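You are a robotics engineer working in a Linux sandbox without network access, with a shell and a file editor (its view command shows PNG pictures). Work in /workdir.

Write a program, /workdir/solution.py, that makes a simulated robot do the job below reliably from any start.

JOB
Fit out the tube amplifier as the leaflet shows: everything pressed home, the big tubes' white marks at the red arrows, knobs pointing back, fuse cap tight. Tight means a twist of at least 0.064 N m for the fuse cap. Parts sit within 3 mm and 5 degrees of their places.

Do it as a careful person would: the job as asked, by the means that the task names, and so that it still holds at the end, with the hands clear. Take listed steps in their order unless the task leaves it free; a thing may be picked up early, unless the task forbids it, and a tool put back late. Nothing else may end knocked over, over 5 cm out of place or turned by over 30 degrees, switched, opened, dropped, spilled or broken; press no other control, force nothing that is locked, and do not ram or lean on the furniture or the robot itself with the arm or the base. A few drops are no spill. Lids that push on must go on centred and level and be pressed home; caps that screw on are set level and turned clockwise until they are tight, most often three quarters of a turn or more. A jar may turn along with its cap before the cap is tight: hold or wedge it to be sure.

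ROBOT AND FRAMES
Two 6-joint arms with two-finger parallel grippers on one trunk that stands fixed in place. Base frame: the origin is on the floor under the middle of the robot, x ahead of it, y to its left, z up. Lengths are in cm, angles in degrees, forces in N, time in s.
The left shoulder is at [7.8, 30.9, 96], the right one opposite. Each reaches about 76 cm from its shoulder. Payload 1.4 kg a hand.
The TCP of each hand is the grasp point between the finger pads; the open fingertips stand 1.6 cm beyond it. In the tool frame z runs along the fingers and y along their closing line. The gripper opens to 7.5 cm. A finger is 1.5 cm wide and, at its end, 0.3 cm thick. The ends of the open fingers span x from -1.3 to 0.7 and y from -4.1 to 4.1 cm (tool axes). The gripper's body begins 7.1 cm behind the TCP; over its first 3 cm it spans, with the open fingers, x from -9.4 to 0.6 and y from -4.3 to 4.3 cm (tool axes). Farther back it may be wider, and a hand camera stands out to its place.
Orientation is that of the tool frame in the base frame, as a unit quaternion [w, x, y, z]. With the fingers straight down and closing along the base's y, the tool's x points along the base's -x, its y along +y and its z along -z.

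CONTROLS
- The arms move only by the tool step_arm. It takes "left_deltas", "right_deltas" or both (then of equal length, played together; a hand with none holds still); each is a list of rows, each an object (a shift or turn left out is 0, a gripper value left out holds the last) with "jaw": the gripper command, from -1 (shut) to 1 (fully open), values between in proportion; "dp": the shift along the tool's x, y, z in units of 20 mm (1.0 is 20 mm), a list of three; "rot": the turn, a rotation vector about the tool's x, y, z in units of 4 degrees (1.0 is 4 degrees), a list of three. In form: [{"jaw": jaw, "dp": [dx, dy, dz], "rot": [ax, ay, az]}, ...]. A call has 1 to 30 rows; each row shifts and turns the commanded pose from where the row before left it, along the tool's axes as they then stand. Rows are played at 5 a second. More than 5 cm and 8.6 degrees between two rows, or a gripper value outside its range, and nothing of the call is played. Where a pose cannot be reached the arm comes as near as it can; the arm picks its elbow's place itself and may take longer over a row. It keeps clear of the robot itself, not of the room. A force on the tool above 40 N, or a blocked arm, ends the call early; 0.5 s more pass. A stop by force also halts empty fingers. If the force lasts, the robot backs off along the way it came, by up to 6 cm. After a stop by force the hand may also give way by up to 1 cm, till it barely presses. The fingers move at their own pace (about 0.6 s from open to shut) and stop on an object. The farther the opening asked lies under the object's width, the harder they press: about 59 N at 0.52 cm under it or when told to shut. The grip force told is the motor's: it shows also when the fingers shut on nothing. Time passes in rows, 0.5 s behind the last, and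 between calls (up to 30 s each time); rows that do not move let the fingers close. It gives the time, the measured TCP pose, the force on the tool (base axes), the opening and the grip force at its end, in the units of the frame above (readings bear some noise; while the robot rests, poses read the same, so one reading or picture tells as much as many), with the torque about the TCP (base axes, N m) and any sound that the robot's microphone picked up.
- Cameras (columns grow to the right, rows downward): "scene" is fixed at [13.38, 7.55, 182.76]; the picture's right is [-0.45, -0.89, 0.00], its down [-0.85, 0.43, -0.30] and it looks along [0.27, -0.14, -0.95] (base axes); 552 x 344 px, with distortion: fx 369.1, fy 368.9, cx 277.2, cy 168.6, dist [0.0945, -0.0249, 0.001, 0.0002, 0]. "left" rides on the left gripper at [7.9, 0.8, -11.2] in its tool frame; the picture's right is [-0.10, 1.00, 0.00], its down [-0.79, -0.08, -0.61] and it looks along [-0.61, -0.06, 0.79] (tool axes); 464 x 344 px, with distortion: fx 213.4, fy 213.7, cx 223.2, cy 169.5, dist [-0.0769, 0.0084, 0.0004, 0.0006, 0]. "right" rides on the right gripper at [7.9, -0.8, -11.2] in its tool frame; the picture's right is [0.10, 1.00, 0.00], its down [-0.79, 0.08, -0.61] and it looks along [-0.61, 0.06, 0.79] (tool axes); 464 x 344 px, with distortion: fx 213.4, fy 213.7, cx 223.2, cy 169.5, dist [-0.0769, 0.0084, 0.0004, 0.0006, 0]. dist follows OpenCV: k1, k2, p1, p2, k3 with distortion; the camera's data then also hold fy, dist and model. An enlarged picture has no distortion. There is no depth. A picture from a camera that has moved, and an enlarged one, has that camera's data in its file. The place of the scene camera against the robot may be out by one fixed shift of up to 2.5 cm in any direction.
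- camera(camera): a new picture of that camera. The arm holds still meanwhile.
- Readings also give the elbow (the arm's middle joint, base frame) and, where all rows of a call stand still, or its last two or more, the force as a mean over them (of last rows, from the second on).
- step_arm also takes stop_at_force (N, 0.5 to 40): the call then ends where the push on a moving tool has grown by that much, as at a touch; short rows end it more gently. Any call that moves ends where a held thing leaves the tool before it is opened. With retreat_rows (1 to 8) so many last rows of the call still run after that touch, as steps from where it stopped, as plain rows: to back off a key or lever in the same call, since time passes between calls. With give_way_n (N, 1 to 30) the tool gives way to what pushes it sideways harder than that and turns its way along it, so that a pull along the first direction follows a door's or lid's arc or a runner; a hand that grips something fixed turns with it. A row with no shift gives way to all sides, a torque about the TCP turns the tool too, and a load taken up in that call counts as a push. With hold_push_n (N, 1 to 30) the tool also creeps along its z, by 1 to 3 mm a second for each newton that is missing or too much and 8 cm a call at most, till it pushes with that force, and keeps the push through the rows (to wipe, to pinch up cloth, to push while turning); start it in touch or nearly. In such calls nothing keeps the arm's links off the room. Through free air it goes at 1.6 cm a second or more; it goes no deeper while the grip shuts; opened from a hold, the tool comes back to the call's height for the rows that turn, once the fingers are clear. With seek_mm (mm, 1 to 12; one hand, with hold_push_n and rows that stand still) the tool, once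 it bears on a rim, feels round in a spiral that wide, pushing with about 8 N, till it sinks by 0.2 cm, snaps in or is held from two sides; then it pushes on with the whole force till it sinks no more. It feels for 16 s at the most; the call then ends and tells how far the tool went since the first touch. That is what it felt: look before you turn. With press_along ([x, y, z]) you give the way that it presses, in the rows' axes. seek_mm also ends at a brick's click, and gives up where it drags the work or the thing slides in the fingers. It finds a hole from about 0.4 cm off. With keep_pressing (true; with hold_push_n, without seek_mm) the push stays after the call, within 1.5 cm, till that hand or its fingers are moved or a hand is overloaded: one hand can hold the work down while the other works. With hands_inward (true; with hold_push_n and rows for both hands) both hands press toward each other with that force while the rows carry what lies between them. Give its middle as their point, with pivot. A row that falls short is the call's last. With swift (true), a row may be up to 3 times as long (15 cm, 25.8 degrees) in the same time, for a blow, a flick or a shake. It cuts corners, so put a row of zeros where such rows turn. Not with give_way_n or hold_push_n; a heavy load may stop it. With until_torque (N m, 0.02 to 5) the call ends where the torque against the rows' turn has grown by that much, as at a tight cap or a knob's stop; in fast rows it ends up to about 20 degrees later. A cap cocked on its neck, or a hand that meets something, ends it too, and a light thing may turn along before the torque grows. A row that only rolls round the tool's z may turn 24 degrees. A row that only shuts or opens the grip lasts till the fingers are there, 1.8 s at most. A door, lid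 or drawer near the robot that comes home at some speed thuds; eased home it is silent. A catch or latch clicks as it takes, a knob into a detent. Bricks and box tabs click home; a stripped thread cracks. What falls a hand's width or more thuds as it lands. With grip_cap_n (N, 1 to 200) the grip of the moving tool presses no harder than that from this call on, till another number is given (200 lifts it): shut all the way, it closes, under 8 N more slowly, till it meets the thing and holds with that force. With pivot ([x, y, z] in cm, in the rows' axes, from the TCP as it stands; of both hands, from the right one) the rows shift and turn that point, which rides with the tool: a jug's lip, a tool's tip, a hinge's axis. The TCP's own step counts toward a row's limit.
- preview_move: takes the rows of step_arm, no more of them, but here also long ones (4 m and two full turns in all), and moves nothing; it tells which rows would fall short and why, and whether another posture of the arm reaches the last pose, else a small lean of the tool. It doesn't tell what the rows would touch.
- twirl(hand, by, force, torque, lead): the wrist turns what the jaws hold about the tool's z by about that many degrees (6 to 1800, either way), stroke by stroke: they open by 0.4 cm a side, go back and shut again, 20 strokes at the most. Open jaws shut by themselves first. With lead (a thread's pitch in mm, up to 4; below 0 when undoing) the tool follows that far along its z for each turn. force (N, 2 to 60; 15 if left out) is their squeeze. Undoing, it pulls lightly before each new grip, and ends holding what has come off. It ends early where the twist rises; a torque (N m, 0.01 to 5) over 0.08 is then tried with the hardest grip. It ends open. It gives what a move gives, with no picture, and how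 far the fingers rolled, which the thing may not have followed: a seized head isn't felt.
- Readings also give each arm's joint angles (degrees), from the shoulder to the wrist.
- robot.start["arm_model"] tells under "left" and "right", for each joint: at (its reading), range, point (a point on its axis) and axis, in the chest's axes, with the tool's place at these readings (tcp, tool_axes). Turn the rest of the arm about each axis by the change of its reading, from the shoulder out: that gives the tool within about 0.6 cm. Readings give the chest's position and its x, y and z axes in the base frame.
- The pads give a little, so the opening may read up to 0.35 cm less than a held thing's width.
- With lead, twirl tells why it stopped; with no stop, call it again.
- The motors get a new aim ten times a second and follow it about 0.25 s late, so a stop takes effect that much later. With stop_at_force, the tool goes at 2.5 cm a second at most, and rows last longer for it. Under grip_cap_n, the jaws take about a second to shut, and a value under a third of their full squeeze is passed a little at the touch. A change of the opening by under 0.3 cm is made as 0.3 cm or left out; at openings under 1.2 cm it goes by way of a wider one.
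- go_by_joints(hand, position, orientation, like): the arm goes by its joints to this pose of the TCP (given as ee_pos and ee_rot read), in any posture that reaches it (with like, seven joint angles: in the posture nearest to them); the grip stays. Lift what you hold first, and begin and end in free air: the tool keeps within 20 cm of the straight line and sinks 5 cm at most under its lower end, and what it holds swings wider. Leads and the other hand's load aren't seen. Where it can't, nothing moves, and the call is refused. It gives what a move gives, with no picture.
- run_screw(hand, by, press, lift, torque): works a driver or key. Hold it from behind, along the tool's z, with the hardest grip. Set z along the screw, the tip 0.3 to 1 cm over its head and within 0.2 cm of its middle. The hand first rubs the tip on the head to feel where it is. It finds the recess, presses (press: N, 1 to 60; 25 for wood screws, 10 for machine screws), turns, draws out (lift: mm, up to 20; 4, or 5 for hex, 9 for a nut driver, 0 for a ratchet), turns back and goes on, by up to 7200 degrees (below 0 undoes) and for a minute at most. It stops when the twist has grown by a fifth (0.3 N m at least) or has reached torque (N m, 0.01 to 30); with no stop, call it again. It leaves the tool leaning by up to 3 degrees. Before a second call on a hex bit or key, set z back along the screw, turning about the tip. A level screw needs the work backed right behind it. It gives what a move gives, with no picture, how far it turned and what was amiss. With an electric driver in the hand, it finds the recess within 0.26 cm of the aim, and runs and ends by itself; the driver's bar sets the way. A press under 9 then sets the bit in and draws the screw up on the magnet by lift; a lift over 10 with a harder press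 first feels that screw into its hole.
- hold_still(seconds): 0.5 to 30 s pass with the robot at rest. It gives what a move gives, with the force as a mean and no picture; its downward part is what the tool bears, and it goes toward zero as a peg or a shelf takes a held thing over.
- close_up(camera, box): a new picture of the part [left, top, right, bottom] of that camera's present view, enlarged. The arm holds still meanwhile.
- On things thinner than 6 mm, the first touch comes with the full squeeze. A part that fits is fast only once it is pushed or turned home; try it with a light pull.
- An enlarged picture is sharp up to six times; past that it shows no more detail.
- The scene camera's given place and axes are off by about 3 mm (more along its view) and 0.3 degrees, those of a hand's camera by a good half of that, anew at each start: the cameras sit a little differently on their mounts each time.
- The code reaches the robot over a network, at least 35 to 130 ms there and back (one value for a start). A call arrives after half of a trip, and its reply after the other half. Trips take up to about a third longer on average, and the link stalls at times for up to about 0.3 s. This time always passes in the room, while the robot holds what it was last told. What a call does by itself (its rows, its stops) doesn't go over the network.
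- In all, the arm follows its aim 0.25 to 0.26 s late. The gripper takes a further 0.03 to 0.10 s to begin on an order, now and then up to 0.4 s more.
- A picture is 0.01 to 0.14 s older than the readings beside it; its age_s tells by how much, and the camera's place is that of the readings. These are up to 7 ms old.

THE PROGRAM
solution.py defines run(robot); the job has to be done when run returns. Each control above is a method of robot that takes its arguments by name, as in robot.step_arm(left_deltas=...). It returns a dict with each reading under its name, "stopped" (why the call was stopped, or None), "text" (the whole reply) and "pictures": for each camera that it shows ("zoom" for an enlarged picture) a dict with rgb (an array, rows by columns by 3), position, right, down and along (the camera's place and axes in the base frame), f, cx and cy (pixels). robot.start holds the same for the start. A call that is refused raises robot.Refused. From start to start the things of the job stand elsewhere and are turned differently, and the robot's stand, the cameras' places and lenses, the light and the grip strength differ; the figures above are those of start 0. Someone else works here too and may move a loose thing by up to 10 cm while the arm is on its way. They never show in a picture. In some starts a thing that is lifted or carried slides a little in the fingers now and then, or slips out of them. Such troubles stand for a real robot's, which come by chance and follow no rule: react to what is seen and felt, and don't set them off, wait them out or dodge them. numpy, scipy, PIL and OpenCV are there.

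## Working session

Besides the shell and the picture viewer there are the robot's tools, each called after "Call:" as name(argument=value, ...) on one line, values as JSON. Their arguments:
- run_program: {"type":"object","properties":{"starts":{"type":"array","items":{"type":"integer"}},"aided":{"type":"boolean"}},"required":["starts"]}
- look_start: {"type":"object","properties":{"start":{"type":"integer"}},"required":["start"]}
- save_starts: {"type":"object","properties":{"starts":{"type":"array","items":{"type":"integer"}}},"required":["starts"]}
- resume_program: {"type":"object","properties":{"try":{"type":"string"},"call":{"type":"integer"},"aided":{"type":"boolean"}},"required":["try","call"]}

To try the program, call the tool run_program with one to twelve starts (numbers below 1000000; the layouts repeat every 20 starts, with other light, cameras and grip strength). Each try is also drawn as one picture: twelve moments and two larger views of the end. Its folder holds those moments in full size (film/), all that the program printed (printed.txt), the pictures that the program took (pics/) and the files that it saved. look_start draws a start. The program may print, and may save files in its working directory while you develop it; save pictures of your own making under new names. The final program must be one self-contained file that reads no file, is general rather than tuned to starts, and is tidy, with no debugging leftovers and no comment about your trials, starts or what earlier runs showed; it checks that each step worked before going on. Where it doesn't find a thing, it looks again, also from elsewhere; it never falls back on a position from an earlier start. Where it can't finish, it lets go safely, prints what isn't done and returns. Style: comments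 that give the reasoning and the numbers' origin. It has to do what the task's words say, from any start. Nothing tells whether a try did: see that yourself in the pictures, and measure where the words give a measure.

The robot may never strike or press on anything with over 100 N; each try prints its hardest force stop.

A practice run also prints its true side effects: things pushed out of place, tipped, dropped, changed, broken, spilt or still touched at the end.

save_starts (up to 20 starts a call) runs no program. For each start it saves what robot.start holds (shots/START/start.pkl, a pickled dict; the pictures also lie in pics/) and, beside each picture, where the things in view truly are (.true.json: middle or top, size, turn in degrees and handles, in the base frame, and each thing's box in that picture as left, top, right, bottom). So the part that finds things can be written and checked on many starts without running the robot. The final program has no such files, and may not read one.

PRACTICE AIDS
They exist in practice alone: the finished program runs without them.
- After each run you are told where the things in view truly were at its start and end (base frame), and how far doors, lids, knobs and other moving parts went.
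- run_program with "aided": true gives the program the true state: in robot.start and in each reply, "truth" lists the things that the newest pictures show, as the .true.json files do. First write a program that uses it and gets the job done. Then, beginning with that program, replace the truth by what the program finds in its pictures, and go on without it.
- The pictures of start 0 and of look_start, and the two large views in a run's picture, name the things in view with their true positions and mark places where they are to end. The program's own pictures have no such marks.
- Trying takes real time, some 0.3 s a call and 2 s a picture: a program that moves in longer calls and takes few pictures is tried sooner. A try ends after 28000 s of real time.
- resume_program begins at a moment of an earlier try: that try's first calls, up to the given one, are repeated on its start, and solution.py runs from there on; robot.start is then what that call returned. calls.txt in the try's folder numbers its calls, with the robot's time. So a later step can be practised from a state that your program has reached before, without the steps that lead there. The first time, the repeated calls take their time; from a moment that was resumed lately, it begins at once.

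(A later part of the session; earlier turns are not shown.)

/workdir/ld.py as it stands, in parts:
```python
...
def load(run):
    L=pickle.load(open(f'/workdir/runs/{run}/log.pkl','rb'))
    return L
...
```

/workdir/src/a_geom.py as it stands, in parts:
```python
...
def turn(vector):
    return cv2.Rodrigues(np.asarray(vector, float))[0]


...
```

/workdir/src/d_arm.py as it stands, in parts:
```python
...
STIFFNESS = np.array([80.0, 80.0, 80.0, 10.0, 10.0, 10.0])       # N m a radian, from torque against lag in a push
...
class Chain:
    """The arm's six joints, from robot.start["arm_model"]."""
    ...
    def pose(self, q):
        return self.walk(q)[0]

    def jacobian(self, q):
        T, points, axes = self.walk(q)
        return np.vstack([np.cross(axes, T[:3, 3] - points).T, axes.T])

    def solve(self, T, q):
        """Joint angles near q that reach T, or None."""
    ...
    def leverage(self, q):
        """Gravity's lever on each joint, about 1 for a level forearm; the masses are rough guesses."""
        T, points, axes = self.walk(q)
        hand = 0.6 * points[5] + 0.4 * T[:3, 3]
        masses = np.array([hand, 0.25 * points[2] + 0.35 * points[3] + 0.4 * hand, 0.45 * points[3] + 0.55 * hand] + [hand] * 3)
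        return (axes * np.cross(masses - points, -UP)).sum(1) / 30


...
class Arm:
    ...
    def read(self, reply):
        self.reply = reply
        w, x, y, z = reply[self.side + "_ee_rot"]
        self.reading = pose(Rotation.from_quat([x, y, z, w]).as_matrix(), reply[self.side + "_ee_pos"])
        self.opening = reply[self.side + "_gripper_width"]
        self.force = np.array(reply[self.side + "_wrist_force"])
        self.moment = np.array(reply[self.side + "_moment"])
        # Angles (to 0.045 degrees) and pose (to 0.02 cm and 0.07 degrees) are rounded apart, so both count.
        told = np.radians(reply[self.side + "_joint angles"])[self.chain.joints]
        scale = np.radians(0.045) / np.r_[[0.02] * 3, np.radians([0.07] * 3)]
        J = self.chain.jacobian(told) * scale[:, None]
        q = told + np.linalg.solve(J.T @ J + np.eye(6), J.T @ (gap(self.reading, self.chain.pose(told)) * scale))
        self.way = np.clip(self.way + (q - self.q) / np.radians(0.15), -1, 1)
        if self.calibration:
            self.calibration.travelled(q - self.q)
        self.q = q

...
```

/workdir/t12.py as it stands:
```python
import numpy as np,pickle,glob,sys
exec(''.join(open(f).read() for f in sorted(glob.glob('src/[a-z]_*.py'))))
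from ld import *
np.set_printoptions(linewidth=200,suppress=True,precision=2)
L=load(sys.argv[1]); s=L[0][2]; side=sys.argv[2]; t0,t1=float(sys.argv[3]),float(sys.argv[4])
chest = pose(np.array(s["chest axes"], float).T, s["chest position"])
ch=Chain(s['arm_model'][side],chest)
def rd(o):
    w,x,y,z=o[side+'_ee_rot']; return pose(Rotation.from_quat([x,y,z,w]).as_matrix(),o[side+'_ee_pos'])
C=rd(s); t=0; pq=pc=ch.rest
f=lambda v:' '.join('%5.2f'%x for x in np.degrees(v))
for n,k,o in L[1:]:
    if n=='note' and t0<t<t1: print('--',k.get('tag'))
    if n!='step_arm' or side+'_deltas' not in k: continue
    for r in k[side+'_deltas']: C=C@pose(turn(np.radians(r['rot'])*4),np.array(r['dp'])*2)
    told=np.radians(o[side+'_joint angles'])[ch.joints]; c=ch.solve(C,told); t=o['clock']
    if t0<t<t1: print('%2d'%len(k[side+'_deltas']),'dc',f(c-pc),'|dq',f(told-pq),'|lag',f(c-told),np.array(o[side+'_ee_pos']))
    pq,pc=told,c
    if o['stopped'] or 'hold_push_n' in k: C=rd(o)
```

```bash
cd /workdir && python3 t12.py 013_start1 right 436 520
```

```text
 7 dc  0.20  1.25  3.95 -4.44  0.03  0.29 |dq  0.10  1.80  2.30 -3.50  0.30  0.10 |lag  0.28 -0.22  1.26 -1.31  0.62  0.66 [ 64.16 -12.46  84.78]
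-- hover
 3 dc -0.00 -0.00  0.00 -0.00 -1.16  0.34 |dq  0.10  0.00  0.10 -0.10 -0.70  0.50 |lag  0.18 -0.22  1.16 -1.21  0.16  0.50 [ 64.06 -12.16  84.64]
 3 dc -0.00 -1.51  0.00 -0.00  1.19 -0.00 |dq  0.00  0.00  0.20 -0.20  0.40  0.20 |lag  0.18 -1.73  0.96 -1.01  0.95  0.30 [ 64.11 -12.23  84.68]
 3 dc -0.00 -0.00  0.00 -0.00  0.04 -1.24 |dq  0.00 -0.10  0.40 -0.60  0.30 -0.50 |lag  0.18 -1.63  0.56 -0.41  0.69 -0.45 [ 64.14 -12.32  84.62]
 3 dc -0.00 -0.00  0.00 -0.00 -0.00 -0.00 |dq  0.00  0.00  0.00  0.00  0.00  0.00 |lag  0.18 -1.64  0.56 -0.41  0.69 -0.45 [ 64.14 -12.32  84.62]
 3 dc -0.00 -0.01  0.00 -0.00 -0.00 -0.00 |dq  0.00  0.00  0.00  0.00  0.00  0.00 |lag  0.18 -1.65  0.56 -0.41  0.69 -0.45 [ 64.13 -12.32  84.62]
 3 dc -0.00 -0.02  0.00 -0.00 -0.00 -0.00 |dq  0.00 -0.10  0.00  0.00  0.00  0.00 |lag  0.18 -1.57  0.56 -0.41  0.69 -0.45 [ 64.13 -12.31  84.62]
 3 dc -0.00 -0.05  0.00 -0.00 -0.00 -0.00 |dq  0.00  0.00  0.00  0.00  0.00 -0.10 |lag  0.18 -1.62  0.56 -0.41  0.69 -0.35 [ 64.14 -12.36  84.63]
 3 dc -0.00 -0.02  0.00 -0.00 -0.00 -0.00 |dq  0.00  0.00  0.10  0.00  0.00  0.00 |lag  0.18 -1.64  0.46 -0.41  0.69 -0.35 [ 64.12 -12.35  84.62]
 3 dc -0.12  1.21  0.58 -1.11 -0.76 -0.06 |dq  0.00  0.10  0.10 -0.10 -0.10 -0.20 |lag  0.07 -0.52  0.95 -1.42  0.03 -0.21 [ 64.07 -12.34  84.49]
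 3 dc  0.00  1.26  0.81  2.27 -0.30 -0.03 |dq  0.00  0.10  0.10  0.00 -0.10  0.00 |lag  0.07  0.64  1.65  0.85 -0.16 -0.24 [ 63.99 -12.33  84.33]
-- touch
30 dc -0.08 -0.08 -0.17 -1.06  0.18  0.02 |dq -0.10  0.40  0.60 -1.30  0.20 -0.40 |lag  0.08  0.15  0.88  1.09 -0.19  0.18 [ 64.12 -12.45  83.81]
 2 dc  0.08  0.08  0.17  1.07 -0.19 -0.01 |dq  0.00  0.00  0.00  0.00 -0.20  0.00 |lag  0.17  0.24  1.05  2.16 -0.18  0.17 [ 64.1  -12.42  83.81]
-- in
 5 dc -0.11 -0.80 -0.99 -2.51  0.57 -0.14 |dq -0.10  0.00 -0.10 -0.10  0.10  0.00 |lag  0.16 -0.56  0.16 -0.25  0.29  0.02 [ 64.26 -12.49  83.96]
 7 dc -0.00 -2.11 -2.31  2.94 -0.00 -0.00 |dq  0.10 -0.30 -2.80  3.40  0.00  0.00 |lag  0.06 -2.37  0.65 -0.72  0.29  0.02 [ 64.38 -12.41  85.22]
 3 dc -0.14  0.59  1.52 -1.45 -0.35  1.15 |dq -0.10  0.00  1.00 -1.00  0.00  0.70 |lag  0.02 -1.78  1.17 -1.17 -0.06  0.47 [ 64.29 -12.47  84.83]
-- hover
 3 dc -0.00  0.26  0.00 -0.00 -0.00 -1.22 |dq  0.00  0.00  0.30 -0.10 -0.10 -0.30 |lag  0.02 -1.52  0.87 -1.07  0.04 -0.45 [ 64.23 -12.51  84.72]
 3 dc -0.00 -0.28  0.00 -0.00 -0.00 -0.10 |dq  0.00  0.00  0.00  0.00  0.00  0.00 |lag  0.02 -1.80  0.87 -1.07  0.04 -0.55 [ 64.23 -12.5   84.73]
 3 dc -0.00 -0.03  0.00 -0.00 -0.00 -0.05 |dq  0.00  0.00  0.00  0.00  0.00  0.00 |lag  0.02 -1.82  0.87 -1.07  0.04 -0.61 [ 64.23 -12.5   84.75]
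 3 dc -0.00  0.01  0.00 -0.00 -0.00 -0.03 |dq  0.00  0.00  0.00  0.00 -0.30 -0.50 |lag  0.02 -1.81  0.87 -1.07  0.34 -0.14 [ 64.22 -12.47  84.75]
 3 dc  0.00  0.02  0.00 -0.00  0.86  1.34 |dq  0.00  0.00  0.00  0.00  0.30  0.60 |lag  0.02 -1.79  0.87 -1.07  0.90  0.60 [ 64.25 -12.49  84.76]
 3 dc -0.00  0.03  0.00 -0.00  0.08  0.14 |dq  0.00 -0.10  0.00  0.00  0.00  0.00 |lag  0.02 -1.66  0.87 -1.07  0.98  0.74 [ 64.25 -12.51  84.78]
 3 dc -0.00 -0.06  0.00 -0.00  0.03  0.12 |dq  0.00  0.00  0.00 -0.10  0.20  0.50 |lag  0.02 -1.72  0.87 -0.97  0.81  0.36 [ 64.26 -12.5   84.79]
 3 dc -0.00  0.02  0.00 -0.00 -0.00 -1.07 |dq -0.10  0.00  0.30 -0.30  0.00 -0.30 |lag  0.12 -1.70  0.58 -0.67  0.81 -0.41 [ 64.26 -12.62  84.71]
 3 dc -0.09  2.16  0.55 -1.06 -1.05 -0.11 |dq  0.00  0.30  0.20 -0.80 -0.30 -0.30 |lag  0.02  0.16  0.92 -0.93  0.06 -0.22 [ 64.33 -12.51  84.34]
 3 dc  0.00  1.27  0.81  2.29 -0.29 -0.04 |dq -0.10  0.60  0.30 -0.30 -0.10 -0.30 |lag  0.12  0.83  1.43  1.66 -0.13  0.04 [ 64.25 -12.65  83.73]
-- touch
 2 dc -0.00 -0.00 -0.01 -0.03 -0.00  0.01 |dq  0.10  0.00 -0.10  0.00  0.00  0.00 |lag  0.02  0.83  1.53  1.63 -0.13  0.05 [ 64.28 -12.57  83.75]
-- in
 5 dc -0.01 -1.40 -1.50 -2.02  0.52 -0.00 |dq  0.00 -0.10  0.00  0.00  0.10  0.00 |lag  0.01 -0.47  0.03 -0.39  0.29  0.05 [ 64.28 -12.51  83.88]
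 7 dc -0.00 -2.20 -2.28  3.22 -0.00 -0.00 |dq -0.10 -0.40 -2.40  3.20  0.00  0.00 |lag  0.11 -2.27  0.15 -0.37  0.29  0.05 [ 64.36 -12.55  85.1 ]
 3 dc  0.44 -0.26  3.36 -2.84  0.63  1.06 |dq  0.20 -0.60  2.30 -1.80  0.10  0.40 |lag  0.36 -1.92  1.20 -1.41  0.83  0.71 [ 63.98 -12.51  84.57]
-- hover
 3 dc  0.00 -0.02  0.00 -0.00 -0.00  0.56 |dq  0.10 -0.10  0.30 -0.30  0.00  0.70 |lag  0.26 -1.84  0.90 -1.11  0.83  0.57 [ 63.96 -12.39  84.54]
 3 dc  0.00 -0.11  0.00 -0.00 -0.00  0.09 |dq  0.00  0.00  0.00  0.00  0.00  0.00 |lag  0.26 -1.96  0.90 -1.11  0.83  0.66 [ 63.98 -12.42  84.58]
 3 dc  0.00 -0.01  0.00 -0.00 -0.00  0.07 |dq  0.00  0.00  0.00  0.00  0.10  0.10 |lag  0.26 -1.96  0.90 -1.11  0.73  0.63 [ 63.97 -12.39  84.59]
 3 dc -0.00 -0.01  0.00 -0.00 -0.00  0.10 |dq  0.00 -0.10  0.20 -0.30 -0.10  0.40 |lag  0.26 -1.87  0.70 -0.81  0.83  0.33 [ 64.01 -12.38  84.65]
 3 dc -0.00  0.04  0.00 -0.00 -0.00 -1.22 |dq  0.00 -0.10  0.10  0.00  0.30 -0.50 |lag  0.26 -1.73  0.60 -0.81  0.53 -0.39 [ 64.   -12.43  84.66]
 3 dc -0.00 -0.16  0.00 -0.00 -1.01 -0.36 |dq  0.00  0.00  0.00  0.00 -0.50 -0.30 |lag  0.26 -1.89  0.60 -0.81  0.02 -0.45 [ 63.95 -12.29  84.65]
 3 dc -0.00 -0.02  0.00 -0.00 -0.00 -0.24 |dq  0.10  0.00  0.00  0.00  0.00 -0.50 |lag  0.16 -1.91  0.61 -0.81  0.02 -0.19 [ 63.95 -12.3   84.68]
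 3 dc -0.00 -0.02  0.00 -0.00 -0.00 -0.00 |dq  0.00  0.00 -0.10  0.00 -0.10  0.00 |lag  0.16 -1.93  0.71 -0.81  0.12 -0.19 [ 63.94 -12.29  84.67]
 3 dc  0.04  1.59  0.56 -1.06  1.08  0.96 |dq  0.00  0.10  0.80 -1.30  0.50  0.40 |lag  0.20 -0.44  0.47 -0.58  0.70  0.36 [ 64.04 -12.31  84.43]
 3 dc -0.00  1.26  0.81  2.30 -0.29 -0.04 |dq  0.00  0.10  0.40 -0.60  0.20 -0.10 |lag  0.20  0.72  0.88  2.33  0.21  0.42 [ 64.04 -12.37  84.22]
-- touch
30 dc -0.08 -0.08 -0.17 -1.04  0.16  0.02 |dq  0.00  0.70 -0.60  0.20  0.20  0.30 |lag  0.12 -0.06  1.31  1.09  0.17  0.14 [ 64.11 -12.37  83.83]
 2 dc  0.08  0.08  0.17  1.02 -0.18 -0.02 |dq  0.00  0.00  0.10  0.10  0.00 -0.10 |lag  0.20  0.02  1.37  2.01 -0.01  0.22 [ 64.1  -12.37  83.82]
-- in
 5 dc -0.12 -0.63 -1.36 -2.40  0.38 -0.11 |dq  0.00  0.00 -0.30  0.10  0.00  0.10 |lag  0.08 -0.61  0.31 -0.49  0.38  0.01 [ 64.19 -12.44  83.9 ]
 7 dc -0.00 -2.08 -2.45  3.27 -0.00 -0.00 |dq  0.00 -0.60 -2.50  3.10  0.00  0.00 |lag  0.08 -2.09  0.36 -0.32  0.37  0.01 [ 64.33 -12.38  85.39]
 3 dc  0.11  0.44  1.87 -1.79 -0.91 -0.68 |dq  0.00  0.00  0.70 -0.90 -0.70 -0.50 |lag  0.19 -1.66  1.52 -1.21  0.17 -0.17 [ 64.26 -12.17  85.11]
-- hover
 3 dc -0.00  2.41  0.00 -0.00 -0.00 -0.24 |dq  0.00  0.70  0.40 -0.50  0.20 -0.10 |lag  0.19  0.06  1.12 -0.71 -0.03 -0.30 [ 64.15 -12.23  84.3 ]
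 3 dc  0.00 -0.00  0.00 -0.00  0.00  1.18 |dq  0.00  0.00  0.20 -0.20  0.10  0.20 |lag  0.19  0.06  0.92 -0.51 -0.13  0.67 [ 64.17 -12.28  84.25]
 3 dc  0.00 -0.00  0.00 -0.00  0.00  0.24 |dq  0.00  0.00  0.00  0.00  0.00  0.00 |lag  0.19  0.06  0.92 -0.51 -0.13  0.91 [ 64.18 -12.29  84.24]
 3 dc  0.00 -0.00  0.00 -0.00  0.00  0.16 |dq  0.00  0.10  0.00  0.00  0.00  0.00 |lag  0.19 -0.04  0.92 -0.51 -0.13  1.07 [ 64.17 -12.3   84.19]
 3 dc  0.00 -0.00  0.00 -0.00  0.00  0.09 |dq  0.00  0.30  0.00 -0.10  0.20  0.50 |lag  0.19 -0.34  0.92 -0.41 -0.33  0.66 [ 64.13 -12.33  83.87]
 3 dc -0.00 -1.61  0.00 -0.00 -0.10 -1.54 |dq  0.00 -0.10  0.00 -0.10  0.00 -0.30 |lag  0.19 -1.85  0.92 -0.31 -0.43 -0.58 [ 64.15 -12.31  83.97]
 3 dc -0.00  0.05  0.00 -0.00 -0.24 -0.18 |dq -0.10 -0.10  0.00  0.00 -0.30 -0.70 |lag  0.29 -1.70  0.92 -0.31 -0.37 -0.06 [ 64.19 -12.38  84.02]
 3 dc -0.00 -0.61  0.00  0.77 -0.00  1.66 |dq  0.00 -0.10  0.10  0.00  0.00  0.60 |lag  0.29 -2.22  0.83  0.46 -0.37  1.00 [ 64.18 -12.34  84.08]
```

```bash
cd /workdir && cat > t13.py <<'E'
import numpy as np,pickle,glob,sys
exec(''.join(open(f).read() for f in sorted(glob.glob('src/[a-z]_*.py'))))
from ld import *
import matplotlib; matplotlib.use('Agg'); import matplotlib.pyplot as plt
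np.set_printoptions(linewidth=200,suppress=True,precision=2)
runs=[a.split(':') for a in sys.argv[1:]]
fig,ax=plt.subplots(2*len(runs),6,figsize=(18,5*len(runs)))
for ri,(run,side) in enumerate(runs):
  L=load(run); s=L[0][2]
  chest = pose(np.array(s["chest axes"], float).T, s["chest position"]); ch=Chain(s['arm_model'][side],chest)
  def rd(o):
    w,x,y,z=o[side+'_ee_rot']; return pose(Rotation.from_quat([x,y,z,w]).as_matrix(),o[side+'_ee_pos'])
  C=rd(s); pq=ch.rest; D=[]
  for n,k,o in L[1:]:
    if n!='step_arm' or side+'_deltas' not in k: continue
    for r in k[side+'_deltas']: C=C@pose(turn(np.radians(r['rot'])*4),np.array(r['dp'])*2)
    told=np.radians(o[side+'_joint angles'])[ch.joints]; c=ch.solve(C,told)
    W=np.r_[np.array(o[side+'_wrist_force'])/100,o[side+'_moment']]; tau=-ch.jacobian(told).T@W
    if o['stopped'] or 'hold_push_n' in k: C=rd(o); continue
    if c is not None and abs(np.degrees(c-told)).max()<3: D.append([np.degrees(c-told),np.degrees(tau/STIFFNESS),np.degrees(told-pq),ch.leverage(told)])
    pq=told
  D=np.array(D)
  for j in range(6):
    ax[2*ri,j].scatter(D[:,0,j],D[:,1,j],s=8,c=np.arange(len(D))); ax[2*ri,j].grid(); ax[2*ri,j].set_title('%s j%d tau/K vs lag'%(run,j+1))
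    ax[2*ri+1,j].scatter(np.arcsinh(D[:,2,j]*2),D[:,0,j],s=8,c=np.arange(len(D))); ax[2*ri+1,j].grid(); ax[2*ri+1,j].set_title('lag vs asinh(2dq)')
plt.tight_layout(); plt.savefig('v/a.png',dpi=80)
E
python3 t13.py 013_start1:right 012_start0:left
```

```text
Traceback (most recent call last):
  File "/workdir/t13.py", line 4, in <module>
    import matplotlib; matplotlib.use('Agg'); import matplotlib.pyplot as plt
    ^^^^^^^^^^^^^^^^^
ModuleNotFoundError: No module named 'matplotlib'
```

View /workdir/v/a.png

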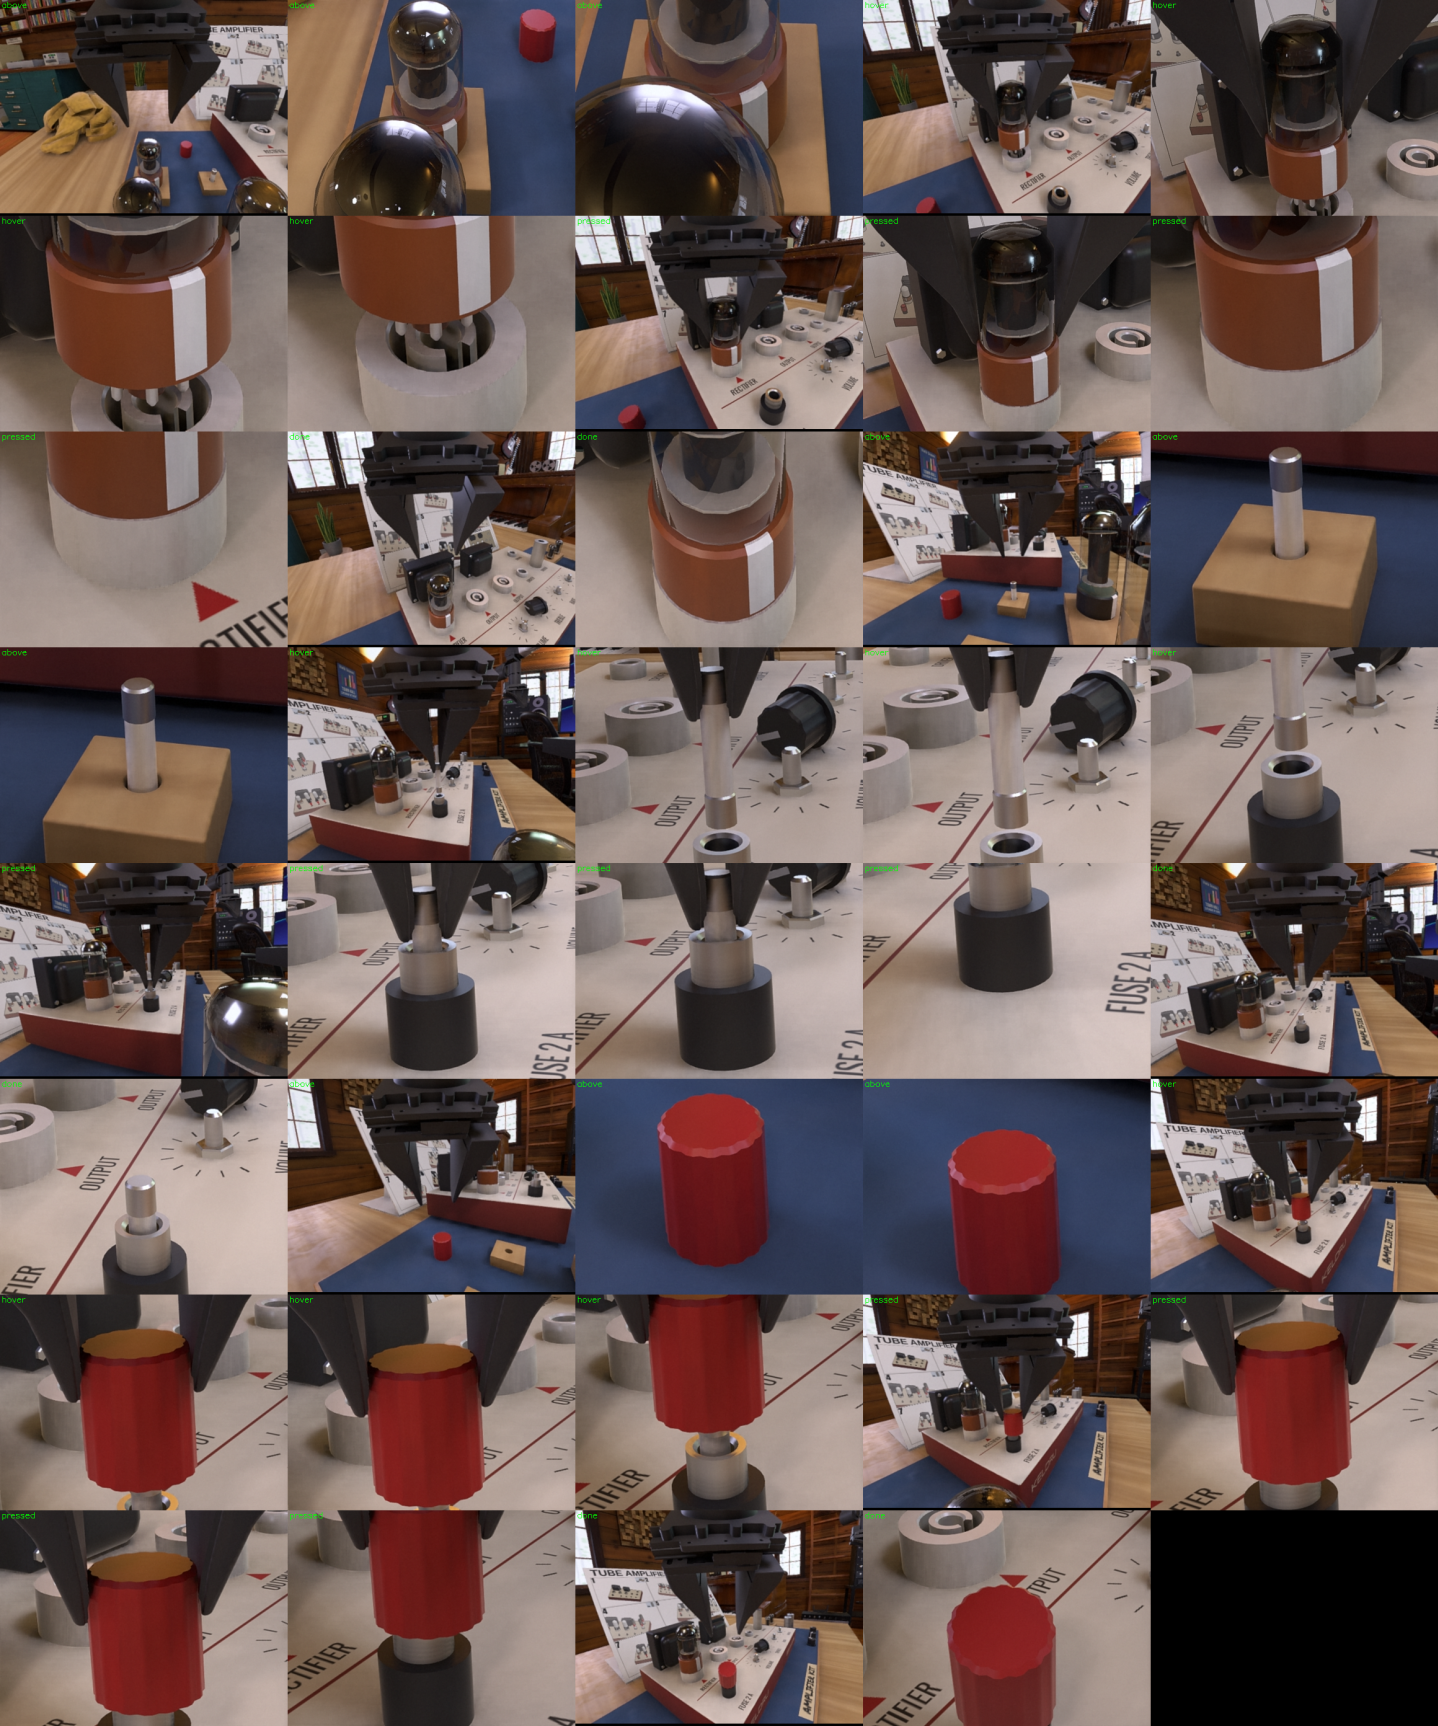

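```bash
cd /workdir && ls && wc -l src/*.py *.py
```

```text
__pycache__
build.sh
dev.py
devlog.py
e1.py
e2.py
e3.py
e4.py
exlib.py
kin.py
last.sh
ld.py
mock.py
mont.py
p.sh
pics
pics.py
runs
shots
solution.py
src
start0
t1.py
t10.py
t11.py
t12.py
t13.py
t2.py
t3.py
t4.py
t5.py
t6.py
t7.py
t8.py
t9.py
v
    54 src/a_geom.py
   224 src/b_edges.py
   140 src/c_kit.py
   342 src/d_arm.py
    77 src/f_plan.py
    42 dev.py
    17 devlog.py
    29 e1.py
    26 e2.py
    17 e3.py
    18 e4.py
   102 exlib.py
    44 kin.py
    25 ld.py
    29 mock.py
    14 mont.py
    13 pics.py
   974 solution.py
    30 t1.py
    32 t10.py
    18 t11.py
    19 t12.py
    26 t13.py
    79 t2.py
    26 t3.py
    70 t4.py
    29 t5.py
    16 t6.py
     5 t7.py
    13 t8.py
    21 t9.py
  2571 total
```

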